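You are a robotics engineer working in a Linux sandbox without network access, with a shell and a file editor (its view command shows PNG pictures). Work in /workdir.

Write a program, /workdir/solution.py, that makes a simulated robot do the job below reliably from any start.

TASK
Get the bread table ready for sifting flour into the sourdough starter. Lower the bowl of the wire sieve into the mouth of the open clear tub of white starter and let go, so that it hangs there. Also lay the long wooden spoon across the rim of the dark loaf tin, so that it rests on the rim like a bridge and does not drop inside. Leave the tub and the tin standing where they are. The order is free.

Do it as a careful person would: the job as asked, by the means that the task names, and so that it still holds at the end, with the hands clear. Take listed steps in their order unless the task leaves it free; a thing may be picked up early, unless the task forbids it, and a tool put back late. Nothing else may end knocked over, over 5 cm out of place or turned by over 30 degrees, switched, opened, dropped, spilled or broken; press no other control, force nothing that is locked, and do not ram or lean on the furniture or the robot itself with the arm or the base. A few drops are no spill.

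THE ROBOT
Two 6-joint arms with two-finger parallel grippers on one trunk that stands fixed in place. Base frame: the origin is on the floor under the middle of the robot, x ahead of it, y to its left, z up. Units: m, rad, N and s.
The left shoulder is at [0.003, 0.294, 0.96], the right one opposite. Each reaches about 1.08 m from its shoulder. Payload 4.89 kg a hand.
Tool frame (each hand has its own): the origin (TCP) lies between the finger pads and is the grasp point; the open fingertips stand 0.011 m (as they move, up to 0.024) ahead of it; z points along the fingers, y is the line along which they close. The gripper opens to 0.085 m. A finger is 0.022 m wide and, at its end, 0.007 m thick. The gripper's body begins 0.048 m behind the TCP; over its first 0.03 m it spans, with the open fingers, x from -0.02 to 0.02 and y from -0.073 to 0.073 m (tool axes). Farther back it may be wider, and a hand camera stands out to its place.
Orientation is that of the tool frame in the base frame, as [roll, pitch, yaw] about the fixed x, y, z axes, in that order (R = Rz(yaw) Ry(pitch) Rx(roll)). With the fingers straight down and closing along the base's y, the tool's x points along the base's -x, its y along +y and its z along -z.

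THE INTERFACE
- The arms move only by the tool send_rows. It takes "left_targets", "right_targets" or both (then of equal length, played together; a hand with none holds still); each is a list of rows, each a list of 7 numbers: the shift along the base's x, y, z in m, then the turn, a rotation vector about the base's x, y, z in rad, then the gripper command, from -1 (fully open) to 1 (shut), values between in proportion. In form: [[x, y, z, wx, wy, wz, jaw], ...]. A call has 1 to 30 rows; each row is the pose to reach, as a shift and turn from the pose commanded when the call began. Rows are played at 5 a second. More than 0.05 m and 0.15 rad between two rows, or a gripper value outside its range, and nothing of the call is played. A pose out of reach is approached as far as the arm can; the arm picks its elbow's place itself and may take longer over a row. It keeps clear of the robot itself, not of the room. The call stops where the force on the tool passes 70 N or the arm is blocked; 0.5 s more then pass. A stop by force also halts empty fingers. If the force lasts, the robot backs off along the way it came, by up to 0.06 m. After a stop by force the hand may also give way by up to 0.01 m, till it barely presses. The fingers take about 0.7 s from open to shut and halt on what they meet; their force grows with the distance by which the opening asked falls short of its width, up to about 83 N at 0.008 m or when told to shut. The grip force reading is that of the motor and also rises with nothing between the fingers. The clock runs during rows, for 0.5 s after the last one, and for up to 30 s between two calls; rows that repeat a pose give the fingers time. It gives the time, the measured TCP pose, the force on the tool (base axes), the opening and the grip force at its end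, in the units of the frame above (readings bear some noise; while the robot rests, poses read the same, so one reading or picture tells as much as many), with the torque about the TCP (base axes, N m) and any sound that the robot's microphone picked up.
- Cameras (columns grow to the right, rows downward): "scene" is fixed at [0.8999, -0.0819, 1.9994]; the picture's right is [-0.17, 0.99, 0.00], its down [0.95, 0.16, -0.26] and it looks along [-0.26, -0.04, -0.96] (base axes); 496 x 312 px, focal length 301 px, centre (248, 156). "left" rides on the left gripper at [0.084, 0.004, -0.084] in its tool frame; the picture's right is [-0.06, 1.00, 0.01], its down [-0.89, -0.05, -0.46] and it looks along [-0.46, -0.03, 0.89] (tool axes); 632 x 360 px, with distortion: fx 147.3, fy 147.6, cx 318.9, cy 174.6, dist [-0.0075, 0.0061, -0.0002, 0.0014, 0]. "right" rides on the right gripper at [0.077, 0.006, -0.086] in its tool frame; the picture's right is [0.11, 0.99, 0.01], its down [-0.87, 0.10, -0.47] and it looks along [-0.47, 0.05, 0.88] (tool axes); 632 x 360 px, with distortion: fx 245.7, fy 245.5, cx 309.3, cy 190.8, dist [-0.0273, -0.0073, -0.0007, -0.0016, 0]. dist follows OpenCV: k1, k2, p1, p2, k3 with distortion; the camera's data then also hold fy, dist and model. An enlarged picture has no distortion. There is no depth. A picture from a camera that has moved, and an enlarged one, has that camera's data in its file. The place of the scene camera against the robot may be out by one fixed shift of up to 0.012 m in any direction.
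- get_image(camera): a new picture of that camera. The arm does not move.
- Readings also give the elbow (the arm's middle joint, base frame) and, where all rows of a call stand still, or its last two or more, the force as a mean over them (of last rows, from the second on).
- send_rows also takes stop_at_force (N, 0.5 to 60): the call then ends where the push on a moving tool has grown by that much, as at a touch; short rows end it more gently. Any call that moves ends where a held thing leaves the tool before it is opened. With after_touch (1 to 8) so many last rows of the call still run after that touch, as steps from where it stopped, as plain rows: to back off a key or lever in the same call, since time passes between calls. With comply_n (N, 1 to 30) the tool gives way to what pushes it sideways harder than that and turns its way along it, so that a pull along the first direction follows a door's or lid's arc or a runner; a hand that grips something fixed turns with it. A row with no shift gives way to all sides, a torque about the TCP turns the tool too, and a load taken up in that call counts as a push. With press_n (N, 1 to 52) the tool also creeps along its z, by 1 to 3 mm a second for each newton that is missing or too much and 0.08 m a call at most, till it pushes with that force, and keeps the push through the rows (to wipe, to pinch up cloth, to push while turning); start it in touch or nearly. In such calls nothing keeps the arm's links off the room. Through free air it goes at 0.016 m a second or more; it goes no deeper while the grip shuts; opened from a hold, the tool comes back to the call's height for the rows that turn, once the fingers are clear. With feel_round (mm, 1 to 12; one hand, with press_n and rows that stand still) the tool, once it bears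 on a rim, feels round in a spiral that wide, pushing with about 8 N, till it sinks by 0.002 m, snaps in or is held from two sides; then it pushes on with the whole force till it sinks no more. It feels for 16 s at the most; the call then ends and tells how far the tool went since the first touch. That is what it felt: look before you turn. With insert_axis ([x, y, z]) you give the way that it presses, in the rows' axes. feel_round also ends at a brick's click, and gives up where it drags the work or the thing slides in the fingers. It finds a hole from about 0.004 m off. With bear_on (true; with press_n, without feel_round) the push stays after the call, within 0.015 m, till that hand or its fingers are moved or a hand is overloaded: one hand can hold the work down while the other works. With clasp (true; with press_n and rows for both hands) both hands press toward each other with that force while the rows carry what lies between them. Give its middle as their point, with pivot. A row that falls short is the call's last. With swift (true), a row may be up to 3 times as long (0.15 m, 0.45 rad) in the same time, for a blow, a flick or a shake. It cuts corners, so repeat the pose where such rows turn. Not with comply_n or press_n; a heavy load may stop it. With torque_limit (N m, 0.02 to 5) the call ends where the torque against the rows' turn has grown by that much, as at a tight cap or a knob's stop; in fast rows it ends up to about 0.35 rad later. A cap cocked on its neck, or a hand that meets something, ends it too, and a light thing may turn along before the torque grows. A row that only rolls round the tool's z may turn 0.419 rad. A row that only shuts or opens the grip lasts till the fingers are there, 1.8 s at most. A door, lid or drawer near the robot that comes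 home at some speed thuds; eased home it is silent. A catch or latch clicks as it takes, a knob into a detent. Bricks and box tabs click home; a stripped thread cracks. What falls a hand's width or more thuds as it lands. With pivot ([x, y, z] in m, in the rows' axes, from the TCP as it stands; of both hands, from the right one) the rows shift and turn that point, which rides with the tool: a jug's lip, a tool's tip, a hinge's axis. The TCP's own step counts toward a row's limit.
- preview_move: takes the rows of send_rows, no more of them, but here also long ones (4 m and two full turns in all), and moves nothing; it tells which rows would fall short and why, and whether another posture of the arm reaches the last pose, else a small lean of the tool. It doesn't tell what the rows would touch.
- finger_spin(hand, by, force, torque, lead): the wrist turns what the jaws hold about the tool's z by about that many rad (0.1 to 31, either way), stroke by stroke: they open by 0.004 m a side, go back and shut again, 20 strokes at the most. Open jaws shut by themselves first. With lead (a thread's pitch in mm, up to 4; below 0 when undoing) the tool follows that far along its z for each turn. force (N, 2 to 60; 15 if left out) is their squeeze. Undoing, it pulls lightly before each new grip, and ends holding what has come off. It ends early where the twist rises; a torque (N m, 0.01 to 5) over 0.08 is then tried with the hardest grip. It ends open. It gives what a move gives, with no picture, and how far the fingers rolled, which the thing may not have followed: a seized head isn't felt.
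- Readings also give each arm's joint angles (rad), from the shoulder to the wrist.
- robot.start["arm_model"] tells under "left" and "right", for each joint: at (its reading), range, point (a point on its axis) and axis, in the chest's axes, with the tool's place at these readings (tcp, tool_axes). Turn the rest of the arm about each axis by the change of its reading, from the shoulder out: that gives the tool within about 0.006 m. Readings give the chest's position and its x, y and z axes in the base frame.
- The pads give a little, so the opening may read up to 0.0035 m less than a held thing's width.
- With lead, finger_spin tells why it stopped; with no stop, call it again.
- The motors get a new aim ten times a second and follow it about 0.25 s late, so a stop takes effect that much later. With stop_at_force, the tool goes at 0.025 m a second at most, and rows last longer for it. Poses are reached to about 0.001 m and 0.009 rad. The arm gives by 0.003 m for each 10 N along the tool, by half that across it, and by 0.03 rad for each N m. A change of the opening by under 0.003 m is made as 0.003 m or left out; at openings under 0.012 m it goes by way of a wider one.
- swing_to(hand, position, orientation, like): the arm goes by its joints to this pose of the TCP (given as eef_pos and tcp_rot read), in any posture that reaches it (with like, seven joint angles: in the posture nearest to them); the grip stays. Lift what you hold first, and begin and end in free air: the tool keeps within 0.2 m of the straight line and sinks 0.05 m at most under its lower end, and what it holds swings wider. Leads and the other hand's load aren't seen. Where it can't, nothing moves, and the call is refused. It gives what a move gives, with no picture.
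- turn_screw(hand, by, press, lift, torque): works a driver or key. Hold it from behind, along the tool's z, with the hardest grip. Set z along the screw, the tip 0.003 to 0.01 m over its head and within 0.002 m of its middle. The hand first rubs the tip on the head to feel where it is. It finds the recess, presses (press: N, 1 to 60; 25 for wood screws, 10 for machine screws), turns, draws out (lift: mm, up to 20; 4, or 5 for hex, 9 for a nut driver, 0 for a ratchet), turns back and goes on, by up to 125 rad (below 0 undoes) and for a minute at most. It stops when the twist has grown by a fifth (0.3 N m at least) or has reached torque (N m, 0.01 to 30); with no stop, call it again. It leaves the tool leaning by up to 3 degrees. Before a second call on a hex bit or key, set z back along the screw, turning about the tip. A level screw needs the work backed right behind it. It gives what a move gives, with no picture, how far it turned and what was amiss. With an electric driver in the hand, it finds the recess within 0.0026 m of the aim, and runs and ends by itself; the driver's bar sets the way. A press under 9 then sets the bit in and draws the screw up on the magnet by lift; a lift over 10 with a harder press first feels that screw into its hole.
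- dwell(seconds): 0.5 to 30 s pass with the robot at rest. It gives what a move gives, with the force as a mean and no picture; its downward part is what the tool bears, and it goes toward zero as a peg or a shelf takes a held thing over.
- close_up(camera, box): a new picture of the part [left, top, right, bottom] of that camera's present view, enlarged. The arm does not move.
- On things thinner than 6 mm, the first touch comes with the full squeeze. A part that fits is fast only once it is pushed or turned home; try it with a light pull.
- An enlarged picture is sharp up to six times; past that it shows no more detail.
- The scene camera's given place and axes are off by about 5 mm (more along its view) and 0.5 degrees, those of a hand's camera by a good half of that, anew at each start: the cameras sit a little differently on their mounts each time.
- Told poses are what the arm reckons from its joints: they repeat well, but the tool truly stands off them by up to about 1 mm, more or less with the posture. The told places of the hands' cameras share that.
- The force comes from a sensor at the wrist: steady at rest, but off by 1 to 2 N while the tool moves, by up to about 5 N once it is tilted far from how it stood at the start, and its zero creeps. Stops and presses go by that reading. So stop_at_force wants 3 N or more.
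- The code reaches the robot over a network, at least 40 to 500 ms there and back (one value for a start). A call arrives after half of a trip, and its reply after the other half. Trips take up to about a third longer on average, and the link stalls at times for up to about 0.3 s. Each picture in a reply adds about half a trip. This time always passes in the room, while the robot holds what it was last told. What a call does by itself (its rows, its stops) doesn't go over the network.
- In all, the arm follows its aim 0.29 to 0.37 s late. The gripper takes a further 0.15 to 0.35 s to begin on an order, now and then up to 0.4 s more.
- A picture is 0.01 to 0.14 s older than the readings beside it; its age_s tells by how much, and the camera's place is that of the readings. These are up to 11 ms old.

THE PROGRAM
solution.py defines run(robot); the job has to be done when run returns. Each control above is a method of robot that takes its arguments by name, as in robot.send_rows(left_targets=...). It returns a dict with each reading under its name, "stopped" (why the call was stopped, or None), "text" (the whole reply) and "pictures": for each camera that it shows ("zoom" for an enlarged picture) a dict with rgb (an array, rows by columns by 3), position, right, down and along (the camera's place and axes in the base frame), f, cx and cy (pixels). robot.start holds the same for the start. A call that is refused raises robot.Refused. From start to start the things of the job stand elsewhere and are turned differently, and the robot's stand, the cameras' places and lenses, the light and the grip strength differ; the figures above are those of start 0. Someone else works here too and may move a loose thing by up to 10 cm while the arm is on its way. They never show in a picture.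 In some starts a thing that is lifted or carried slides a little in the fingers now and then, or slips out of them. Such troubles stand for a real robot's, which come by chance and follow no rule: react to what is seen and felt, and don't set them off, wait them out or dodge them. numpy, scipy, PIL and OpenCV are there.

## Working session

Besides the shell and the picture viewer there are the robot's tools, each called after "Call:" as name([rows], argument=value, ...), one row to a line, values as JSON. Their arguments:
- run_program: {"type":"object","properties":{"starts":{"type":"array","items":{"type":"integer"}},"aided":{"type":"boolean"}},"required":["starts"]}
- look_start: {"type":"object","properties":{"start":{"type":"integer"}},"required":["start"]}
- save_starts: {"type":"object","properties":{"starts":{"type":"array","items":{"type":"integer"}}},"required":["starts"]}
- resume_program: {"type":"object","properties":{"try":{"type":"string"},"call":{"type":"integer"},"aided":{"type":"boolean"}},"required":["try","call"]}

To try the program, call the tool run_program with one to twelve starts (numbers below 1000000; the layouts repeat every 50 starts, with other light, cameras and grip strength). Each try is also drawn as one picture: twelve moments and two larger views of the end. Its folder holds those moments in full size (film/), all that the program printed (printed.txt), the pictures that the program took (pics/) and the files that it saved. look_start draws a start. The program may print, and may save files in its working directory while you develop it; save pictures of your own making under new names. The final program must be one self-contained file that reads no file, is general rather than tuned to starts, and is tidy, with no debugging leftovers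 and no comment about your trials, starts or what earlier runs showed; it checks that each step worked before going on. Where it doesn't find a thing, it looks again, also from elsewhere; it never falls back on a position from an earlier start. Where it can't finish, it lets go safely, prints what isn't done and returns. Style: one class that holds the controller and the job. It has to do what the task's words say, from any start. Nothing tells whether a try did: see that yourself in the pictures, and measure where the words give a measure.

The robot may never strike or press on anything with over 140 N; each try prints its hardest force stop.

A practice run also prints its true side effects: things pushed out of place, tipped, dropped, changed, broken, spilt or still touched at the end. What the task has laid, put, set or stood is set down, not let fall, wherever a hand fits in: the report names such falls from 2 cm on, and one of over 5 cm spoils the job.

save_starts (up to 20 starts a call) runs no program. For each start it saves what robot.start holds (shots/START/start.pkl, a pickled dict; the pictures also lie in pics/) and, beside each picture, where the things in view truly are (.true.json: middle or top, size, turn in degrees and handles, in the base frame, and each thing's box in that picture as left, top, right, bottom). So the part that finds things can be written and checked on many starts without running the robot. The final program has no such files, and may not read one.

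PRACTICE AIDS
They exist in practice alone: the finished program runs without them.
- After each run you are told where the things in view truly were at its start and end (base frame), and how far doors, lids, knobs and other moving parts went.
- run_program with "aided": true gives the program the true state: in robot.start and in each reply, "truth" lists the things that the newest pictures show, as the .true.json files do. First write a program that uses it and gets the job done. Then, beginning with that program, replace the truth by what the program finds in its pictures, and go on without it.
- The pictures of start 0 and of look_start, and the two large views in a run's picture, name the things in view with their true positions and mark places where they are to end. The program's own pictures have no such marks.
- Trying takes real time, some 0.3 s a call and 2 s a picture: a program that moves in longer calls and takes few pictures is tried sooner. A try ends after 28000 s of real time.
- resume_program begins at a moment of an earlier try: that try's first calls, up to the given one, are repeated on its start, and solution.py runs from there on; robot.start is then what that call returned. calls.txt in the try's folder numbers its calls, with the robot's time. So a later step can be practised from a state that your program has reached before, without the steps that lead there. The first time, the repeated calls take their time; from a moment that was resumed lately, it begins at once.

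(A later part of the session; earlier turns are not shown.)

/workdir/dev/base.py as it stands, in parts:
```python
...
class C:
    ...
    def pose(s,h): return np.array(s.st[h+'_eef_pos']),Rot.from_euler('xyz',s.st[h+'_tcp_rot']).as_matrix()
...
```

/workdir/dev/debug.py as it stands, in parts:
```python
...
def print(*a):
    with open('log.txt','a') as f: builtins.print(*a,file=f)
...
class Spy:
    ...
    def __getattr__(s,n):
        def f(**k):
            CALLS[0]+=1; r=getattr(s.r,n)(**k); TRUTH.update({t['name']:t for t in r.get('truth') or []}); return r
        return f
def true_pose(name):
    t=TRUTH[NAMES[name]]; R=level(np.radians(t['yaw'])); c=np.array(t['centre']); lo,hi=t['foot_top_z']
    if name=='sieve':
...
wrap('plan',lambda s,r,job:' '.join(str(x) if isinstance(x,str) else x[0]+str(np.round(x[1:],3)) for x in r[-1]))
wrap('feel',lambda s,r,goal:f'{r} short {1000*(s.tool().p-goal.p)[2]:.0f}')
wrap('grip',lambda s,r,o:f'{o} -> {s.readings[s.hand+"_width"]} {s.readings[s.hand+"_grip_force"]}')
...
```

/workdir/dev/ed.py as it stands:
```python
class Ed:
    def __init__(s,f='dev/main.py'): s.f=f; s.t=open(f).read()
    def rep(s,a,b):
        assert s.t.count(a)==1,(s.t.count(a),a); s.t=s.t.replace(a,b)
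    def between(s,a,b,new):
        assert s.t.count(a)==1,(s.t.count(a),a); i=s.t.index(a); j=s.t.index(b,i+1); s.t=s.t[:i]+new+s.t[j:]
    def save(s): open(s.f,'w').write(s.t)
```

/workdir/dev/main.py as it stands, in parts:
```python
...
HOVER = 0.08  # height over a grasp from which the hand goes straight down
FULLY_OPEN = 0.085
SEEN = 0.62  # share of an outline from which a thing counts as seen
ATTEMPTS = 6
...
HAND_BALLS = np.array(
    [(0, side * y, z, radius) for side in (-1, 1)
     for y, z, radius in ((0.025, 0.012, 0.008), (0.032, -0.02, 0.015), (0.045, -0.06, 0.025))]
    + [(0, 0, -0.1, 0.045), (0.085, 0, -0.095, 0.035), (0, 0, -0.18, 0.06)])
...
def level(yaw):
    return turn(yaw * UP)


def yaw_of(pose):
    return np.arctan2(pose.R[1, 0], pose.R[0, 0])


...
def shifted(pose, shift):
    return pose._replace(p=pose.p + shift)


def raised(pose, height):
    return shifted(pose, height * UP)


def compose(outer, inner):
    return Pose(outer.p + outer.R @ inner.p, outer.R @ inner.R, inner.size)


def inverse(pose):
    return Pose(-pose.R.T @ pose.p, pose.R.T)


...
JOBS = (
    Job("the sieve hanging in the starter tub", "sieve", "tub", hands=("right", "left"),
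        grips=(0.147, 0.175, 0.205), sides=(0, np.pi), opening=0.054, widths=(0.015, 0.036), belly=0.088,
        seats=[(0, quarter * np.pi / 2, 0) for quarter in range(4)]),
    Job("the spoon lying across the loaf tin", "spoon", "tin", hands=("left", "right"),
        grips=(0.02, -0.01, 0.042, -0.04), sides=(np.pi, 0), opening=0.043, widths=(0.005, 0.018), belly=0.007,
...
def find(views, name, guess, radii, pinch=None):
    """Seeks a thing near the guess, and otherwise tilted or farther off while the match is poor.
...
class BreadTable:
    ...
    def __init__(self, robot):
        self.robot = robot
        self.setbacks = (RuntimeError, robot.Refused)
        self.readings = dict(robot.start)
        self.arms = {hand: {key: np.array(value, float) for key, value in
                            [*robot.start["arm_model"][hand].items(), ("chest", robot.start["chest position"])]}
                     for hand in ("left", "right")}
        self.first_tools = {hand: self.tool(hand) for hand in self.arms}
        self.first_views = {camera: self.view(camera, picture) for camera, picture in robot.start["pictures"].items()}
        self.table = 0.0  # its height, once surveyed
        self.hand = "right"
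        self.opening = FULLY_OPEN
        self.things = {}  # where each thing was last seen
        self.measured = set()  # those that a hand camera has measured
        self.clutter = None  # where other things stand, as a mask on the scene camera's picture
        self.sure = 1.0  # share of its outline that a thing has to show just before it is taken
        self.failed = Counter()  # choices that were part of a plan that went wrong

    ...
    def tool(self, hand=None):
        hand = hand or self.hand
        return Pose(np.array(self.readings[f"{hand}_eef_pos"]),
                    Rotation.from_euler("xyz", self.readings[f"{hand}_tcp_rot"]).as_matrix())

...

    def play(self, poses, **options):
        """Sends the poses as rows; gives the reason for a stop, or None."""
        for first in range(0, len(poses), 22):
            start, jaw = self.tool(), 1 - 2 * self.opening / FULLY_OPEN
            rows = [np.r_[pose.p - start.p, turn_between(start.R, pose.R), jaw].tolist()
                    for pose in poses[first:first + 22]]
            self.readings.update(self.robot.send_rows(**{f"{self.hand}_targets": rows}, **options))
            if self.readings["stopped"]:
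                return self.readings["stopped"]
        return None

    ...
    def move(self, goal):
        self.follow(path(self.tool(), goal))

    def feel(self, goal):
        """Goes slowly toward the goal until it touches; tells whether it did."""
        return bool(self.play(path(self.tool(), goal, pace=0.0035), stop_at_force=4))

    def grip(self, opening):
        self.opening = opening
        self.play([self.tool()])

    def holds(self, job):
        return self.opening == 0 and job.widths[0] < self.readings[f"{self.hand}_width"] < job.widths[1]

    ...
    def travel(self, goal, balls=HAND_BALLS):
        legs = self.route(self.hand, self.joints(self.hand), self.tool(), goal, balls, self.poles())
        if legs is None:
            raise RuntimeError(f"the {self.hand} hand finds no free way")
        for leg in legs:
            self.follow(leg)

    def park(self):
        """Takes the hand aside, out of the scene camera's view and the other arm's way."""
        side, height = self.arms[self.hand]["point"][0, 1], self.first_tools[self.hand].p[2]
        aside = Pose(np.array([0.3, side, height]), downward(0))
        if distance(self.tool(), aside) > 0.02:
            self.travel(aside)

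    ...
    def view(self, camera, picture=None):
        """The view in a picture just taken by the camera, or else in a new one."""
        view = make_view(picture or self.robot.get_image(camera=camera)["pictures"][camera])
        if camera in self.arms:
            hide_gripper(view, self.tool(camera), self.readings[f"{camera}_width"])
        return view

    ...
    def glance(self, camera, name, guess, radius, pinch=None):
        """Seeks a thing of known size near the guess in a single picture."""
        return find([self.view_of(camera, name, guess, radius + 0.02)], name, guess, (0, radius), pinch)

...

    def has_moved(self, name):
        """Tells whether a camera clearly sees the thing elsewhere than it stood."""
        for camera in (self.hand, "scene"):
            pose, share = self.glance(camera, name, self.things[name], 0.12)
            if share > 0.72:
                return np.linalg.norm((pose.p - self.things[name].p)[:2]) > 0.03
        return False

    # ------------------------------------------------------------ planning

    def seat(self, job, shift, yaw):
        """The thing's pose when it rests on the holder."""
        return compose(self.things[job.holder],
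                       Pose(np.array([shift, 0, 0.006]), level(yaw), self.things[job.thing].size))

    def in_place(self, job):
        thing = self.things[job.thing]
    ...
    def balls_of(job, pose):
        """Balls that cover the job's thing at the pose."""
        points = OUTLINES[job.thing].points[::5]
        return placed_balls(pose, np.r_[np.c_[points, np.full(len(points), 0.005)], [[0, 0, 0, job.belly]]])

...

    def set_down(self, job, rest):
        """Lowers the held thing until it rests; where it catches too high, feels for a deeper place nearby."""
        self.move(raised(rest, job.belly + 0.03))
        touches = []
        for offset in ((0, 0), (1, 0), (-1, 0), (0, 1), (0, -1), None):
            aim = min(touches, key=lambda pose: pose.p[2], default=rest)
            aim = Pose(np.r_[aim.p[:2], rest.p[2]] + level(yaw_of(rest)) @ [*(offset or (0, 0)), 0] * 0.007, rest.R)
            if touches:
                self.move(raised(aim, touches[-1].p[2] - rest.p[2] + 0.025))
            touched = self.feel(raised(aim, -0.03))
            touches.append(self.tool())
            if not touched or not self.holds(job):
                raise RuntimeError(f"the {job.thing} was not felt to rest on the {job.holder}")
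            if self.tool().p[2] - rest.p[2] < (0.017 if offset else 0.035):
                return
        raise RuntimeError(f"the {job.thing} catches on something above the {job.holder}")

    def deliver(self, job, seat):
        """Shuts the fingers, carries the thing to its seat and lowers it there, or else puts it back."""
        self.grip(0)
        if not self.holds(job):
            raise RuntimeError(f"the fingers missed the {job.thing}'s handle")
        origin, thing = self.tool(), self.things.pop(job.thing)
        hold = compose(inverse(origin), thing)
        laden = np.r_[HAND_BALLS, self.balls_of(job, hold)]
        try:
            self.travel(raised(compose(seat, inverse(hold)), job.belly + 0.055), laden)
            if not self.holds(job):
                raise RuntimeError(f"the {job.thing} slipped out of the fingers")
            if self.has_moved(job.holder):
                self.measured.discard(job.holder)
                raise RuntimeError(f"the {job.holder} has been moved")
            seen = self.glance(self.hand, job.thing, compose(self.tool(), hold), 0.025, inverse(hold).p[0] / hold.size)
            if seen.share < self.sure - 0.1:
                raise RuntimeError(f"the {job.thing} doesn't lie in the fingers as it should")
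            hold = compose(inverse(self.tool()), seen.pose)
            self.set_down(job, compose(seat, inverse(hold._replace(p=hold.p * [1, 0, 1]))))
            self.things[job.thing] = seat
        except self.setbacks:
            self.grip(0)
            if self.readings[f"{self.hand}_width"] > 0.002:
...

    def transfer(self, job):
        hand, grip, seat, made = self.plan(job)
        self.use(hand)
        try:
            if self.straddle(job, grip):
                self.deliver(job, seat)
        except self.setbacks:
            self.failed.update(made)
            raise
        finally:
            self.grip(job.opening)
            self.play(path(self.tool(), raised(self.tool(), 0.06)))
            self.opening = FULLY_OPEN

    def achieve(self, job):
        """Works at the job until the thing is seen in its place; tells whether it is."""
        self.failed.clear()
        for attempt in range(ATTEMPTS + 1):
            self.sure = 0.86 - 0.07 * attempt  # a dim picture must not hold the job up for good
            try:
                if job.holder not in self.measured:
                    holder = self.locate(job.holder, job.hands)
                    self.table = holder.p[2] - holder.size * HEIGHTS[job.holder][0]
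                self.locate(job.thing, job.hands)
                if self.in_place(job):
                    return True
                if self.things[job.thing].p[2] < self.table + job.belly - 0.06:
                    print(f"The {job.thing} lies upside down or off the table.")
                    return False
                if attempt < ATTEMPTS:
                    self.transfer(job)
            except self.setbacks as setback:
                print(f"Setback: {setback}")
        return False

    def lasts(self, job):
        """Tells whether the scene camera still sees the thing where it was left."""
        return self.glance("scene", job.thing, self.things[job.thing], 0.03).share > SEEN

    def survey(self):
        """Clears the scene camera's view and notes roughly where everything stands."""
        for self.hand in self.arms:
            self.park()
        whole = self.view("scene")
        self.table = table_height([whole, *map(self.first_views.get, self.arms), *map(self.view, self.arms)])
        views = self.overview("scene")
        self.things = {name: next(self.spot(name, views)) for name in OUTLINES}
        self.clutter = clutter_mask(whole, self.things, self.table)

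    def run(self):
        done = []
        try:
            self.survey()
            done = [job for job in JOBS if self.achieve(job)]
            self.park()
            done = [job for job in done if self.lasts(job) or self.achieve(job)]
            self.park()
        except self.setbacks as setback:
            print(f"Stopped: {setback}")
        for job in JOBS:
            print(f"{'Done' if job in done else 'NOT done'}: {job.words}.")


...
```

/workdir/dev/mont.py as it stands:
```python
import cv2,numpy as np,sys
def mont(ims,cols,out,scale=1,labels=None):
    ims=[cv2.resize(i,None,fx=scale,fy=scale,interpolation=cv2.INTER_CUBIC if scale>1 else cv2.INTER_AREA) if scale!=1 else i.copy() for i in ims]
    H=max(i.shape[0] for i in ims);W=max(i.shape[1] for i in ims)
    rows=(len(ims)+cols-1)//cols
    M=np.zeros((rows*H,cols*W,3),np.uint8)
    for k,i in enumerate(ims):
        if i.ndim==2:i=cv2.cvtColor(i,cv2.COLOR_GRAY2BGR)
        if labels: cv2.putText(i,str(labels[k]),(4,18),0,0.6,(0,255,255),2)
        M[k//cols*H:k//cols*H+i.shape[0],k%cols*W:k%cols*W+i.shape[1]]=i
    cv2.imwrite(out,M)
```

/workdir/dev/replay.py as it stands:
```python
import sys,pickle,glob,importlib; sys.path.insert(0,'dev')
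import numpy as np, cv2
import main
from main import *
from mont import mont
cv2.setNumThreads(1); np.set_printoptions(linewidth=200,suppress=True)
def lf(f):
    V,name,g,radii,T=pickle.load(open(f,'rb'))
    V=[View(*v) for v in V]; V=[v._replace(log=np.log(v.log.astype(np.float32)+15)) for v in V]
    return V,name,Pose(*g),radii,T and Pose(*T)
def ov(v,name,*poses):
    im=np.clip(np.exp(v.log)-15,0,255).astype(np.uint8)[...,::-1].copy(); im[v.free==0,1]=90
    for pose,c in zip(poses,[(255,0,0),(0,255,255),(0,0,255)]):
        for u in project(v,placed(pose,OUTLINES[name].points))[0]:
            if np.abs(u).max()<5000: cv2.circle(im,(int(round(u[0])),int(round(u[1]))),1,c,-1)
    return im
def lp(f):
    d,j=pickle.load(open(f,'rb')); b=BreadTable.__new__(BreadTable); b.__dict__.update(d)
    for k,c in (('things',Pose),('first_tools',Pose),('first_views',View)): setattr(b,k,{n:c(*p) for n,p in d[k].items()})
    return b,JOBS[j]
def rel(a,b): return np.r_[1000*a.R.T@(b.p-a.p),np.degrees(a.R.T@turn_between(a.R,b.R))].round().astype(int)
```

```bash
cd /workdir && cat > dev/u8.py <<'E'
from replay import *
A=[];B=[]
for r in sorted(glob.glob('runs/01[2-9]*')+glob.glob('runs/0[2-9]*')):
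    held=False; o={}
    for line in open(r+'/log.txt'):
        w=line.split()
        if ' grip ' in line: held=' grip 0 ' in line
        if held and w[1]=='glance' and w[3] in('sieve','tub') and w[2]!='scene':
            V,name,g,radii,T=lf(r+f'/find{int(w[0][1:-1]):03d}.pkl')
            m=find(V,name,g,(0,.025),radii[1] if isinstance(radii[0],tuple) else (.147 if name=='sieve' else None))
            o[name]=(g,m,T)
        if held and w[1]=='feel' and 'sieve' in o: o.setdefault('feel',int(w[4])-30)
        if 'feel' in o and 'end' not in o and w[1:2]==['measure'] and w[3]=='sieve':
            o['end']=lf(r+f'/find{int(w[0][1:-1]):03d}.pkl')[4]
    if 'end' not in o or 'tub' not in o: continue
    gs,ms,Ts=o['sieve']; gt,mt,Tt=o['tub']; R=Ts.R
    d=R.T@(ms.pose.p-gs.p); d[1]=0
    a=R.T@((gs.p+R@d-Ts.p)-(gt.p-Tt.p)); b=R.T@((ms.pose.p-Ts.p)-(mt.pose.p-Tt.p))
    A.append(a);B.append(b)
    print(r[5:],f'{mt.share:.2f}',(1000*a).round(),(1000*b).round(),'touch',o['feel'],'end',(1000*R.T@(o['end'].p-Tt.p)).round())
for X in (A,B): print(1000*np.mean(X,0),1000*np.std(X,0))
E
export OMP_NUM_THREADS=1; python dev/u8.py
```

```text
012_start50 0.81 [-1.  0. 14.] [-2.  1. 13.] touch 0 end [ 3.  1. -8.]
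012_start51 0.86 [-1. -4. 15.] [-4.  1. 17.] touch 8 end [ 3.  4. -9.]
012_start52 0.92 [-9. -3. 14.] [-6.  2. 16.] touch 8 end [ 5.  4. -8.]
012_start53 0.94 [-9.  5. 14.] [-5. -0. 15.] touch 11 end [ 6. -2. -9.]
012_start54 0.93 [-4. -4. 15.] [-4.  1. 16.] touch -3 end [ 4.  3. -8.]
012_start55 0.72 [-4. -5. 24.] [-6. -2. 24.] touch -3 end [ 4.  4. -9.]
012_start56 0.92 [-6. -3. 14.] [-3. -1. 14.] touch -2 end [ 6.  5. -8.]
012_start57 0.70 [-7.  1. 20.] [-8.  0. 20.] touch 5 end [ 6. -1. -8.]
012_start58 0.90 [ 5. -2. 18.] [-3. -1. 20.] touch 18 end [ 2.  2. -9.]
012_start59 0.75 [-7. -2. 17.] [-5. -2. 17.] touch -1 end [ 6. -2. -9.]
012_start60 0.61 [-7. -1. 21.] [-6. -3. 19.] touch -3 end [ 6. -1. -8.]
012_start61 0.78 [-2. -4. 23.] [-0.  1. 23.] touch 0 end [ 3.  5. -9.]
013_start62 0.89 [-5. -9. 15.] [-5.  1. 17.] touch 0 end [ 4.  4. -7.]
013_start63 0.88 [-4. -4. 14.] [-4. -1. 14.] touch -2 end [ 3.  3. -8.]
013_start64 0.87 [ 4. -0. 14.] [-4. -1. 14.] touch 15 end [ 3. -1. -7.]
013_start65 0.86 [-6. -5. 11.] [-4.  1. 12.] touch -2 end [ 5.  3. -9.]
013_start66 0.71 [-6. -3. 16.] [-4.  0. 16.] touch -3 end [ 5.  3. -7.]
013_start67 0.88 [-5.  1. 19.] [-4. -1. 18.] touch -2 end [ 4.  0. -9.]
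013_start68 0.88 [-4. -1. 13.] [-4. -4. 14.] touch -4 end [ 4.  1. -8.]
013_start69 0.93 [-4. -3. 18.] [-5. -1. 18.] touch -4 end [ 3.  3. -8.]
013_start70 0.95 [-6. -2. 16.] [-4. -2. 17.] touch 0 end [ 6.  3. -8.]
013_start71 0.89 [-4. -2. 20.] [-4. -1. 20.] touch -2 end [ 3.  1. -9.]
013_start72 0.89 [-4.  1. 15.] [-5.  1. 13.] touch 0 end [ 4. -0. -8.]
013_start73 0.91 [-2. -4. 14.] [-3. -2. 14.] touch -1 end [ 2.  4. -7.]
016_start72 0.94 [-2. -1. 15.] [-3.  2. 15.] touch 0 end [ 3.  1. -8.]
016_start75 0.89 [-5. -2. 13.] [-4.  0. 14.] touch -5 end [ 4.  1. -8.]
016_start76 0.93 [-10.   1.  15.] [-4. -1. 15.] touch 11 end [ 4. -2. -7.]
016_start77 0.89 [-3. -7. 18.] [-4. -2. 18.] touch -1 end [ 2.  4. -8.]
016_start78 0.80 [ 2. -1. 13.] [-6. -0. 14.] touch 11 end [ 4. -1. -7.]
016_start79 0.81 [-1. -2. 15.] [-4. -1. 16.] touch 3 end [ 2.  2. -8.]
016_start80 0.87 [ 1. -1. 14.] [-7. -2. 16.] touch -2 end [-1.  0. -9.]
016_start81 0.85 [-7. -4. 19.] [-7. -0. 22.] touch -7 end [ 5.  2. -9.]
016_start82 0.95 [-6. -3. 17.] [-5.  0. 18.] touch -1 end [ 5.  4. -7.]
016_start83 0.88 [-5.  1. 11.] [-3. -0. 11.] touch 0 end [ 5.  0. -7.]
016_start84 0.91 [-7.  0. 18.] [-4. -3. 18.] touch 0 end [ 6. -2. -9.]
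[-4.13902844 -2.0275089  16.04587934] [3.40737645 2.49346277 3.05745555]
[-4.37671785 -0.64313659 16.48022523] [1.35300388 1.41511005 2.96892723]
```

```bash
cd /workdir && cat > dev/e3.py <<'E'
from ed import Ed
e=Ed()
e.between('    def has_moved(self, name):','    # ------------------------------------------------------------ planning','')
e.between('    def set_down(self, job, rest):','    def transfer(self, job):','''    def set_down(self, job, rest):
        """Lowers the held thing until it rests; where it catches too high, tries a little to each side."""
        height = job.belly + 0.03
        for offset in ((0, 0), (1, 0), (-1, 0), (0, 1), (0, -1)):
            aim = shifted(rest, 0.007 * level(yaw_of(rest)) @ [*offset, 0])
            self.move(raised(aim, height))
            if not self.feel(raised(aim, -0.03)) or not self.holds(job):
                raise RuntimeError(f"the {job.thing} was not felt to rest on the {job.holder}")
            short = self.tool().p[2] - rest.p[2]
            if short < 0.015:
                return
            height = short + 0.025
        raise RuntimeError(f"the {job.thing} catches on something above the {job.holder}")

    def take_aim(self, job, hold, seat):
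        """The tool's pose that seats the held thing. One camera sees it and its holder, so its errors cancel."""
        seat = compose(inverse(self.things[job.holder]), seat)
        holder = self.glance(self.hand, job.holder, self.things[job.holder], 0.12)
        if holder.share > SEEN:
            self.things[job.holder] = holder.pose
        thing = self.glance(self.hand, job.thing, compose(self.tool(), hold), 0.025, inverse(hold).p[0] / hold.size)
        if thing.share < self.sure - 0.1:
            raise RuntimeError(f"the {job.thing} doesn't lie in the fingers as it should")
        return compose(compose(self.things[job.holder], seat), compose(inverse(thing.pose), self.tool()))

    def put_back(self, origin, laden):
        """Lowers what the fingers hold until it touches, if possible where it was taken."""
        with suppress(*self.setbacks):
            self.travel(raised(origin, HOVER), laden)
        self.feel(raised(self.tool(), self.table - self.tool().p[2] - 0.02))

    def deliver(self, job, seat):
        """Shuts the fingers, carries the thing to its seat and lowers it there, or else puts it back."""
        self.grip(0)
        if not self.holds(job):
            raise RuntimeError(f"the fingers missed the {job.thing}'s handle")
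        origin, thing = self.tool(), self.things.pop(job.thing)
        hold = compose(inverse(origin), thing)
        laden = np.r_[HAND_BALLS, self.balls_of(job, hold)]
        try:
            self.travel(raised(compose(seat, inverse(hold)), job.belly + 0.055), laden)
            if not self.holds(job):
                raise RuntimeError(f"the {job.thing} slipped out of the fingers")
            self.set_down(job, self.take_aim(job, hold, seat))
        except self.setbacks:
            self.grip(0)
            if self.width() > SHUT:
                self.measured.discard(job.holder)
                self.put_back(origin, laden)
            raise
        finally:
            if self.width() > SHUT:
                self.things[job.thing] = compose(self.tool(), hold)

''')
e.rep('FULLY_OPEN = 0.085\n','FULLY_OPEN, SHUT = 0.085, 0.002  # openings of the fingers\n')
e.rep('''    def play(self, poses, **options):''','''    def width(self, hand=None):
        return self.readings[f"{hand or self.hand}_width"]

    def play(self, poses, **options):''')
e.rep('job.widths[0] < self.readings[f"{self.hand}_width"] < job.widths[1]','job.widths[0] < self.width() < job.widths[1]')
e.rep('self.readings[f"{camera}_width"])','self.width(camera))')
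e.rep('return self.opening == 0 and job.widths','return job.widths')
e.rep('self.setbacks = (RuntimeError, robot.Refused)','self.setbacks = (RuntimeError, robot.Refused, np.linalg.LinAlgError, cv2.error)')
e.rep('''        for self.hand in self.arms:
            self.park()
''','''        for hand in self.arms:
            self.hand = hand
            self.park()
''')
e.between('''            done = [job for job in JOBS if self.achieve(job)]''','        except self.setbacks as setback:\n            print(f"Stopped','''            for _ in range(2):  # the second round checks the first and makes up for it
                done = [job for job in JOBS if (job in done and self.lasts(job)) or self.achieve(job)]
                self.park()
''')
e.save()
e=Ed('dev/debug.py')
e.rep("""short {1000*(s.tool().p-goal.p)[2]:.0f}')""","""short {1000*(s.tool().p-goal.p)[2]:.0f} F {s.readings[s.hand+"_force"]}')""")
e.rep("""TRUTH.update({t['name']:t for t in r.get('truth') or []}); return r""","""TRUTH.update({t['name']:t for t in r.get('truth') or []})
            if r.get('stopped') and 'stop_at_force' not in k: print(f'[{CALLS[0]}] stopped',r['stopped'])
            if any(w in r.get('text','').lower() for w in ('sound','thud','heard')): print(f'[{CALLS[0]}] sound',[l for l in r['text'].splitlines() if any(w in l.lower() for w in ('sound','thud','heard'))])
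            return r""")
e.save()
E
python dev/e3.py && cat dev/main.py dev/debug.py > solution.py && python -m pyflakes dev/main.py; python -c "import solution"
```

```text
python3.13: No module named pyflakes
```

Call:
run_program(starts=[74,85,86,87,88,89,100,101,102,103,104,105], aided=true)

```text
start 74: the program ran to its end; ended at 144 s after 82 calls; force stops 0; side effects: none; picture: runs/017_start74/film.png
truly, at the start (base frame, m): sieve middle [0.486, -0.074, 0.848], turned -141.0 degrees; starter tub middle [0.565, -0.283, 0.895], turned -144.0 degrees; wooden spoon middle [0.437, 0.083, 0.811], turned -138.0 degrees; loaf tin middle [0.712, -0.086, 0.836], turned -141.0 degrees
truly, at the end (base frame, m): sieve middle [0.516, -0.317, 0.964], turned -144.0 degrees; starter tub middle [0.565, -0.283, 0.895], turned -144.0 degrees; wooden spoon middle [0.712, -0.087, 0.873], turned -52.0 degrees; loaf tin middle [0.712, -0.086, 0.836], turned -141.0 degrees
truly, parts that move: can opener crank turns from 0 (shut) to 360 (open) degrees: 0 at the start, 0 to 0 on the way, 0 at the end; can opener post slides from 0 (shut) to 188 (open) mm: -0 at the start, -0 to -0 on the way, -0 at the end
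Done: the sieve hanging in the starter tub. | Done: the spoon lying across the loaf tin. | END calls 82 clock 143.7 cpu 17 |

start 85: the program ran to its end; ended at 127 s after 81 calls; force stops 0; side effects: none; picture: runs/017_start85/film.png
truly, at the start (base frame, m): sieve middle [0.515, 0.049, 0.972], turned -128.0 degrees; starter tub middle [0.667, -0.278, 1.026], turned 141.0 degrees; wooden spoon middle [0.343, 0.11, 0.931], turned -124.0 degrees; loaf tin middle [0.77, 0.013, 0.958], turned -130.0 degrees; sugar pourer middle [0.57, 0.333, 0.998], turned 173.0 degrees
truly, at the end (base frame, m): sieve middle [0.623, -0.332, 1.105], turned -128.0 degrees; starter tub middle [0.667, -0.278, 1.026], turned 141.0 degrees; wooden spoon middle [0.77, 0.013, 1.001], turned 140.0 degrees; loaf tin middle [0.77, 0.013, 0.958], turned -130.0 degrees; sugar pourer middle [0.57, 0.333, 0.998], turned 173.0 degrees
truly, parts that move: can opener crank turns from 0 (shut) to 360 (open) degrees: 0 at the start, 0 to 0 on the way, 0 at the end; can opener post slides from 0 (shut) to 213 (open) mm: -0 at the start, -0 to -0 on the way, -0 at the end
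Done: the sieve hanging in the starter tub. | Done: the spoon lying across the loaf tin. | END calls 81 clock 126.0 cpu 8 |

start 86: the program ran to its end; ended at 157 s after 98 calls; force stops 0; side effects: none; picture: runs/017_start86/film.png
truly, at the start (base frame, m): sieve middle [0.602, 0.02, 0.853], turned -128.0 degrees; starter tub middle [0.704, -0.222, 0.901], turned -50.0 degrees; wooden spoon middle [0.475, 0.166, 0.817], turned -148.0 degrees; loaf tin middle [0.825, 0.06, 0.844], turned -128.0 degrees
truly, at the end (base frame, m): sieve middle [0.657, -0.262, 0.97], turned -139.0 degrees; starter tub middle [0.704, -0.222, 0.901], turned -50.0 degrees; wooden spoon middle [0.857, 0.105, 0.884], turned 167.0 degrees; loaf tin middle [0.825, 0.06, 0.844], turned -128.0 degrees
truly, parts that move: can opener crank turns from 0 (shut) to 360 (open) degrees: 0 at the start, 0 to 0 on the way, 0 at the end; can opener post slides from 0 (shut) to 188 (open) mm: -0 at the start, -0 to -0 on the way, -0 at the end
Done: the sieve hanging in the starter tub. | Done: the spoon lying across the loaf tin. | END calls 98 clock 156.8 cpu 8 |

start 87: the program ran to its end; ended at 107 s after 79 calls; force stops 0; side effects: none; picture: runs/017_start87/film.png
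truly, at the start (base frame, m): sieve middle [0.477, 0.008, 0.966], turned -141.0 degrees; starter tub middle [0.609, -0.318, 1.02], turned -75.0 degrees; wooden spoon middle [0.339, 0.101, 0.924], turned 43.0 degrees; loaf tin middle [0.734, -0.003, 0.952], turned -141.0 degrees; lid middle [0.601, 0.289, 1.009], turned 102.0 degrees
truly, at the end (base frame, m): sieve middle [0.544, -0.337, 1.099], turned -165.0 degrees; starter tub middle [0.609, -0.318, 1.02], turned -75.0 degrees; wooden spoon middle [0.733, -0.001, 0.995], turned 129.0 degrees; loaf tin middle [0.734, -0.003, 0.952], turned -141.0 degrees; lid middle [0.601, 0.289, 1.009], turned 102.0 degrees
truly, parts that move: can opener crank turns from 0 (shut) to 360 (open) degrees: 0 at the start, 0 to 0 on the way, 0 at the end; can opener post slides from 0 (shut) to 213 (open) mm: -0 at the start, -0 to -0 on the way, -0 at the end
Done: the sieve hanging in the starter tub. | Done: the spoon lying across the loaf tin. | END calls 79 clock 107.0 cpu 7 |

start 88: the program ran to its end; ended at 110 s after 79 calls; force stops 0; side effects: none; picture: runs/017_start88/film.png
truly, at the start (base frame, m): sieve middle [0.526, 0.164, 0.845], turned 52.0 degrees; starter tub middle [0.58, -0.129, 0.891], turned 141.0 degrees; wooden spoon middle [0.408, 0.205, 0.809], turned -132.0 degrees; loaf tin middle [0.742, 0.095, 0.835], turned -112.0 degrees
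truly, at the end (base frame, m): sieve middle [0.628, -0.166, 0.96], turned -39.0 degrees; starter tub middle [0.58, -0.129, 0.891], turned 141.0 degrees; wooden spoon middle [0.729, 0.068, 0.874], turned 157.0 degrees; loaf tin middle [0.742, 0.095, 0.835], turned -112.0 degrees
truly, parts that move: can opener crank turns from 0 (shut) to 360 (open) degrees: 0 at the start, 0 to 0 on the way, 0 at the end; can opener post slides from 0 (shut) to 184 (open) mm: -0 at the start, -0 to -0 on the way, -0 at the end
Done: the sieve hanging in the starter tub. | Done: the spoon lying across the loaf tin. | END calls 79 clock 110.0 cpu 7 |

start 89: the program ran to its end; ended at 138 s after 83 calls; force stops 0; side effects: none; picture: runs/017_start89/film.png
truly, at the start (base frame, m): sieve middle [0.518, 0.03, 0.866], turned -138.0 degrees; starter tub middle [0.604, -0.188, 0.914], turned -64.0 degrees; wooden spoon middle [0.451, 0.155, 0.829], turned 38.0 degrees; loaf tin middle [0.748, 0.03, 0.857], turned -138.0 degrees
truly, at the end (base frame, m): sieve middle [0.549, -0.217, 0.985], turned -155.0 degrees; starter tub middle [0.604, -0.188, 0.914], turned -64.0 degrees; wooden spoon middle [0.748, 0.027, 0.899], turned -49.0 degrees; loaf tin middle [0.748, 0.03, 0.857], turned -138.0 degrees
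truly, parts that move: can opener crank turns from 0 (shut) to 360 (open) degrees: 0 at the start, 0 to 0 on the way, 0 at the end; can opener post slides from 0 (shut) to 191 (open) mm: -0 at the start, -0 to -0 on the way, -0 at the end
Done: the sieve hanging in the starter tub. | Done: the spoon lying across the loaf tin. | END calls 83 clock 137.2 cpu 7 |

start 100: the program ran to its end; ended at 143 s after 99 calls; force stops 0; side effects: none; picture: runs/017_start100/film.png
truly, at the start (base frame, m): sieve middle [0.663, 0.066, 0.937], turned 45.0 degrees; starter tub middle [0.68, -0.305, 0.989], turned -17.0 degrees; wooden spoon middle [0.44, 0.116, 0.896], turned -154.0 degrees; loaf tin middle [0.882, -0.012, 0.923], turned 45.0 degrees
truly, at the end (base frame, m): sieve middle [0.744, -0.323, 1.065], turned -17.0 degrees; starter tub middle [0.68, -0.305, 0.989], turned -17.0 degrees; wooden spoon middle [0.882, -0.013, 0.965], turned 135.0 degrees; loaf tin middle [0.882, -0.012, 0.923], turned 45.0 degrees
truly, parts that move: can opener crank turns from 0 (shut) to 360 (open) degrees: 0 at the start, 0 to 0 on the way, 0 at the end; can opener post slides from 0 (shut) to 207 (open) mm: -0 at the start, -0 to -0 on the way, -0 at the end
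Done: the sieve hanging in the starter tub. | Done: the spoon lying across the loaf tin. | END calls 99 clock 142.7 cpu 10 |

start 101: the program ran to its end; ended at 158 s after 82 calls; force stops 0; side effects: none; picture: runs/017_start101/film.png
truly, at the start (base frame, m): sieve middle [0.525, -0.066, 0.961], turned -141.0 degrees; starter tub middle [0.623, -0.342, 1.015], turned 130.0 degrees; wooden spoon middle [0.426, 0.073, 0.92], turned -141.0 degrees; loaf tin middle [0.781, -0.077, 0.95], turned -141.0 degrees
truly, at the end (base frame, m): sieve middle [0.57, -0.386, 1.094], turned -139.0 degrees; starter tub middle [0.623, -0.342, 1.015], turned 130.0 degrees; wooden spoon middle [0.78, -0.075, 0.996], turned 129.0 degrees; loaf tin middle [0.781, -0.077, 0.95], turned -141.0 degrees
truly, parts that move: can opener crank turns from 0 (shut) to 360 (open) degrees: 0 at the start, 0 to 0 on the way, 0 at the end; can opener post slides from 0 (shut) to 213 (open) mm: -0 at the start, -0 to -0 on the way, -0 at the end
Done: the sieve hanging in the starter tub. | Done: the spoon lying across the loaf tin. | END calls 82 clock 156.2 cpu 7 |

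start 102: the program ran to its end; ended at 148 s after 83 calls; force stops 0; side effects: none; picture: runs/017_start102/film.png
truly, at the start (base frame, m): sieve middle [0.591, 0.005, 0.951], turned -135.0 degrees; starter tub middle [0.705, -0.293, 1.004], turned 54.0 degrees; wooden spoon middle [0.495, 0.218, 0.912], turned 50.0 degrees; loaf tin middle [0.841, 0.018, 0.942], turned -135.0 degrees
truly, at the end (base frame, m): sieve middle [0.651, -0.252, 1.081], turned 144.0 degrees; starter tub middle [0.705, -0.293, 1.004], turned 54.0 degrees; wooden spoon middle [0.86, 0.041, 0.989], turned 160.0 degrees; loaf tin middle [0.841, 0.018, 0.942], turned -135.0 degrees
truly, parts that move: can opener crank turns from 0 (shut) to 360 (open) degrees: 0 at the start, 0 to 0 on the way, 0 at the end; can opener post slides from 0 (shut) to 208 (open) mm: -0 at the start, -0 to -0 on the way, -0 at the end
Done: the sieve hanging in the starter tub. | Done: the spoon lying across the loaf tin. | END calls 83 clock 147.3 cpu 8 |

start 103: the program ran to its end; ended at 138 s after 84 calls; force stops 0; side effects: none; picture: runs/017_start103/film.png
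truly, at the start (base frame, m): sieve middle [0.52, -0.086, 0.948], turned -141.0 degrees; starter tub middle [0.616, -0.361, 1.002], turned 130.0 degrees; wooden spoon middle [0.465, 0.038, 0.907], turned 38.0 degrees; loaf tin middle [0.775, -0.099, 0.934], turned -141.0 degrees
truly, at the end (base frame, m): sieve middle [0.563, -0.406, 1.08], turned -140.0 degrees; starter tub middle [0.616, -0.361, 1.002], turned 130.0 degrees; wooden spoon middle [0.775, -0.098, 0.975], turned 128.0 degrees; loaf tin middle [0.775, -0.099, 0.934], turned -141.0 degrees
truly, parts that move: can opener crank turns from 0 (shut) to 360 (open) degrees: 0 at the start, 0 to 0 on the way, 0 at the end; can opener post slides from 0 (shut) to 211 (open) mm: -0 at the start, -0 to -0 on the way, -0 at the end
Done: the sieve hanging in the starter tub. | Done: the spoon lying across the loaf tin. | END calls 84 clock 137.2 cpu 7 |

start 104: the program ran to its end; ended at 122 s after 82 calls; force stops 0; side effects: none; picture: runs/017_start104/film.png
truly, at the start (base frame, m): sieve middle [0.591, -0.05, 0.868], turned -135.0 degrees; starter tub middle [0.693, -0.282, 0.917], turned 172.0 degrees; wooden spoon middle [0.447, 0.058, 0.831], turned -123.0 degrees; loaf tin middle [0.823, -0.038, 0.856], turned -135.0 degrees
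truly, at the end (base frame, m): sieve middle [0.684, -0.344, 0.988], turned -98.0 degrees; starter tub middle [0.693, -0.282, 0.917], turned 172.0 degrees; wooden spoon middle [0.824, -0.036, 0.894], turned 135.0 degrees; loaf tin middle [0.823, -0.038, 0.856], turned -135.0 degrees
truly, parts that move: can opener crank turns from 0 (shut) to 360 (open) degrees: 0 at the start, 0 to 0 on the way, 0 at the end; can opener post slides from 0 (shut) to 192 (open) mm: -0 at the start, -0 to -0 on the way, -0 at the end
Done: the sieve hanging in the starter tub. | Done: the spoon lying across the loaf tin. | END calls 82 clock 121.5 cpu 6 |

start 105: the program ran to its end; ended at 126 s after 82 calls; force stops 0; side effects: none; picture: runs/017_start105/film.png
truly, at the start (base frame, m): sieve middle [0.497, 0.028, 0.946], turned -134.0 degrees; starter tub middle [0.618, -0.198, 1.0], turned -123.0 degrees; wooden spoon middle [0.517, 0.268, 0.905], turned 47.0 degrees; loaf tin middle [0.749, 0.048, 0.933], turned -134.0 degrees
truly, at the end (base frame, m): sieve middle [0.559, -0.16, 1.077], turned 146.0 degrees; starter tub middle [0.618, -0.198, 1.0], turned -123.0 degrees; wooden spoon middle [0.749, 0.05, 0.975], turned 136.0 degrees; loaf tin middle [0.75, 0.048, 0.933], turned -134.0 degrees
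truly, parts that move: can opener crank turns from 0 (shut) to 360 (open) degrees: 0 at the start, 0 to 0 on the way, 0 at the end
Done: the sieve hanging in the starter tub. | Done: the spoon lying across the loaf tin. | END calls 82 clock 125.2 cpu 7 |
```

```bash
cd /workdir && export OMP_NUM_THREADS=1; python dev/stats.py 017; grep -h "feel True" runs/017*/log.txt | head -50; grep "sound\|stopped" runs/017*/log.txt | head; cat runs/017_start86/log.txt
```

```text
sieve glance hand held 12 med 0.97 low [(0.91, '017:101/33'), (0.93, '017:100/31'), (0.95, '017:102/34')] maxxy 9 017:86/49 z 10.0 25.0
sieve glance hand pick 26 med 0.99 low [(0.2, '017:86/27'), (0.92, '017:100/26'), (0.93, '017:103/24')] maxxy 57 017:86/27 z -8.0 66.0
sieve glance scene post 12 med 0.96 low [(0.94, '017:88/78'), (0.95, '017:100/98'), (0.95, '017:103/83')] maxxy 25 017:100/98 z -1.0 21.0
sieve measure hand pick 1 med 0.99 low [(0.99, '017:86/35')] maxxy 15 017:86/35 z 64.0 64.0
sieve measure hand post 12 med 0.96 low [(0.86, '017:74/43'), (0.89, '017:87/42'), (0.94, '017:103/43')] maxxy 6 017:101/43 z 6.0 19.0
sieve measure hand pre 12 med 0.97 low [(0.93, '017:104/19'), (0.93, '017:85/19'), (0.94, '017:102/19')] maxxy 5 017:86/19 z -8.0 7.0
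spoon glance hand held 12 med 1.0 low [(0.84, '017:74/69'), (1.0, '017:100/87'), (1.0, '017:101/70')] maxxy 9 017:100/87 z -4.0 7.0
spoon glance hand pick 25 med 1.0 low [(0.17, '017:100/58'), (0.99, '017:88/61'), (1.0, '017:100/77')] maxxy 59 017:100/58 z -4.0 7.0
spoon glance scene post 12 med 0.99 low [(0.89, '017:104/82'), (0.9, '017:89/83'), (0.93, '017:101/82')] maxxy 21 017:85/81 z -11.0 11.0
spoon measure hand pick 2 med 0.98 low [(0.95, '017:100/66'), (0.98, '017:100/72')] maxxy 7 017:100/72 z -5.0 -2.0
spoon measure hand post 12 med 0.96 low [(0.79, '017:74/79'), (0.89, '017:103/80'), (0.9, '017:102/80')] maxxy 11 017:100/96 z -4.0 8.0
spoon measure hand pre 12 med 0.99 low [(0.98, '017:100/53'), (0.98, '017:101/55'), (0.98, '017:102/56')] maxxy 8 017:100/53 z -7.0 7.0
tin glance hand held 12 med 0.88 low [(0.83, '017:104/69'), (0.85, '017:100/86'), (0.86, '017:102/70')] maxxy 9 017:100/86 z -2.0 9.0
tin measure hand pre 12 med 1.0 low [(1.0, '017:100/47'), (1.0, '017:101/49'), (1.0, '017:102/50')] maxxy 9 017:100/47 z -3.0 10.0
tub glance hand held 12 med 0.92 low [(0.65, '017:87/31'), (0.74, '017:89/31'), (0.79, '017:74/32')] maxxy 6 017:74/32 z -5.0 6.0
tub measure hand pre 12 med 0.96 low [(0.89, '017:102/15'), (0.91, '017:74/15'), (0.93, '017:85/15')] maxxy 4 017:74/15 z -5.0 8.0
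[]
[34] feel True short 25 F [0.5, 0.2, 0.2] (0s)
[79] feel True short 20 F [0.1, 0.6, 0.6] (0s)
[89] feel True short 30 F [0.2, 0.0, 0.6] (0s)
[36] feel True short 28 F [-0.5, -0.6, 1.4] (0s)
[62] feel True short 15 F [0.3, -0.5, 1.1] (0s)
[72] feel True short 28 F [-0.3, 0.4, 0.7] (0s)
[37] feel True short 30 F [-0.9, -0.3, -0.2] (0s)
[63] feel True short 13 F [0.1, -0.3, 1.4] (0s)
[73] feel True short 27 F [-0.5, -0.6, 0.5] (0s)
[36] feel True short 28 F [0.0, -0.2, -0.3] (0s)
[63] feel True short 16 F [-0.1, 0.1, 0.7] (0s)
[73] feel True short 29 F [0.1, 0.3, 2.6] (0s)
[36] feel True short 28 F [0.1, 0.0, -0.6] (0s)
[62] feel True short 16 F [-0.1, 0.7, 1.1] (0s)
[72] feel True short 29 F [-0.3, 0.2, 0.6] (0s)
[37] feel True short 30 F [-0.5, 0.2, -0.4] (0s)
[62] feel True short 16 F [-0.1, -0.3, 1.2] (0s)
[72] feel True short 30 F [-1.0, 0.1, 1.7] (0s)
[36] feel True short 28 F [-0.4, -0.6, -1.1] (0s)
[61] feel True short 14 F [-0.2, 1.2, 1.0] (0s)
[71] feel True short 28 F [0.0, 0.2, 0.7] (0s)
[36] feel True short 26 F [0.6, 0.0, -1.6] (0s)
[61] feel True short 8 F [0.6, 0.1, 0.5] (0s)
[71] feel True short 28 F [-0.4, 0.1, 0.8] (0s)
[52] feel True short 29 F [0.7, -0.3, 0.7] (0s)
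[78] feel True short 7 F [-0.4, 0.1, 1.2] (0s)
[88] feel True short 27 F [-0.7, 0.4, 1.4] (0s)
[35] feel True short 28 F [-0.1, -0.1, -1.0] (0s)
[59] feel True short 13 F [0.0, 0.1, 1.4] (0s)
[69] feel True short 29 F [0.2, 0.0, 0.6] (0s)
[35] feel True short 28 F [-0.4, 0.3, -1.4] (0s)
[59] feel True short 18 F [-0.2, 0.5, 1.7] (0s)
[69] feel True short 27 F [-0.7, 0.2, 1.2] (0s)
[35] feel True short 30 F [0.5, 0.1, 0.1] (0s)
[61] feel True short 13 F [0.3, 0.6, 0.0] (0s)
[72] feel True short 26 F [0.3, 0.9, 0.5] (0s)
[11] survey table 0.815 err 5 sieve 12 tub 24 spoon 6 tin 7 (4s)
[15] measure right tub share 0.95 p [ 0.703 -0.226  1.   ] rpy [  0   0 -50] size 0.91 ERR [-1 -4  8] 0% (0s)
[19] measure right sieve share 0.97 p [0.638 0.061 0.895] rpy [   0    7 -128] size 0.91 ERR [ 0 -5  7] -0% (0s)
[19] plan right along[0.147] side[0] lean[0] seat[0.    4.712] (0s)
[23] grip 0.054 -> 0.0539 0.1 (0s)
[24] glance right sieve share 1.00 p [0.636 0.069 0.895] rpy [  -1    6 -128] size 0.91 ERR [-2  3  7] -0% (0s)
[26] feel False short -0 F [0.5, -0.2, 0.7] (0s)
[27] glance right sieve share 0.20 p [0.629 0.076 0.888] rpy [  -4   13 -127] size 0.91 ERR [-38 -43  52] -0% (0s)
[28] grip 0.054 -> 0.0539 0.0 (0s)
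[35] measure right sieve share 0.99 p [0.662 0.105 0.9  ] rpy [  -3   21 -129] size 0.91 ERR [ -5 -14  64] -0% (1s)
[35] plan right along[0.147] side[0] lean[0] seat[0.    4.712] (0s)
[39] grip 0.054 -> 0.0543 0.0 (0s)
[40] glance right sieve share 0.99 p [0.659 0.112 0.9  ] rpy [  -4   21 -129] size 0.91 ERR [-7 -7 64] -0% (0s)
[42] feel False short 0 F [0.2, -0.7, 0.9] (0s)
[43] glance right sieve share 1.00 p [0.659 0.111 0.902] rpy [  -5   22 -129] size 0.91 ERR [-8 -8 66] -0% (0s)
[44] grip 0 -> 0.0244 35.1 (0s)
[44] route right 48 [8, 10, 1] top 0.270
[48] glance right tub share 0.95 p [ 0.704 -0.218  0.998] rpy [  0   0 -50] size 0.91 ERR [0 4 6] 0% (0s)
[49] glance right sieve share 1.00 p [ 0.702 -0.224  1.149] rpy [   2    0 -141] size 0.91 ERR [ 2  9 25] -0% (0s)
[52] feel True short 29 F [0.7, -0.3, 0.7] (0s)
[53] grip 0.054 -> 0.0543 0.0 (0s)
[59] measure right sieve share 0.96 p [ 0.701 -0.227  1.003] rpy [   0    0 -139] size 0.91 ERR [ 0 -3 19] 0% (0s)
[65] measure left tin share 1.00 p [0.824 0.06  0.887] rpy [   0    0 -128] size 0.97 ERR [-1  0 10] 0% (0s)
[71] measure left spoon share 0.99 p [0.477 0.166 0.823] rpy [   0    0 -148] size 0.98 ERR [2 0 7] 1% (0s)
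[71] plan left along[0.02] side[3.142] lean[0] seat[-0.055 -1.131] (0s)
[75] grip 0.043 -> 0.0431 0.1 (0s)
[76] glance left spoon share 1.00 p [0.476 0.167 0.823] rpy [   0    0 -148] size 0.98 ERR [1 1 7] 1% (0s)
[78] feel True short 7 F [-0.4, 0.1, 1.2] (0s)
[80] glance left spoon share 1.00 p [0.476 0.167 0.823] rpy [   0    0 -148] size 0.98 ERR [1 1 7] 1% (0s)
[81] grip 0 -> 0.0108 34.6 (0s)
[81] route left 27 [7, 11, 3] top 0.210
[85] glance left tin share 0.88 p [0.825 0.06  0.886] rpy [   0    0 -128] size 0.97 ERR [0 0 9] 0% (0s)
[86] glance left spoon share 1.00 p [0.858 0.104 0.956] rpy [  0   0 167] size 0.98 ERR [2 0 7] 1% (0s)
[88] feel True short 27 F [-0.7, 0.4, 1.4] (0s)
[89] grip 0.043 -> 0.0431 0.0 (0s)
[95] measure left spoon share 0.96 p [0.858 0.104 0.891] rpy [  0   0 166] size 0.97 ERR [ 1 -1  8] 1% (0s)
[97] glance scene sieve share 0.97 p [ 0.703 -0.218  0.995] rpy [   1    0 -139] size 0.91 ERR [ 2  5 11] 0% (0s)
[98] glance scene spoon share 1.00 p [0.857 0.106 0.884] rpy [  0   2 166] size 0.97 ERR [0 1 1] 1% (0s)
Done: the sieve hanging in the starter tub.
Done: the spoon lying across the loaf tin.
END calls 98 clock 156.8 cpu 8
```

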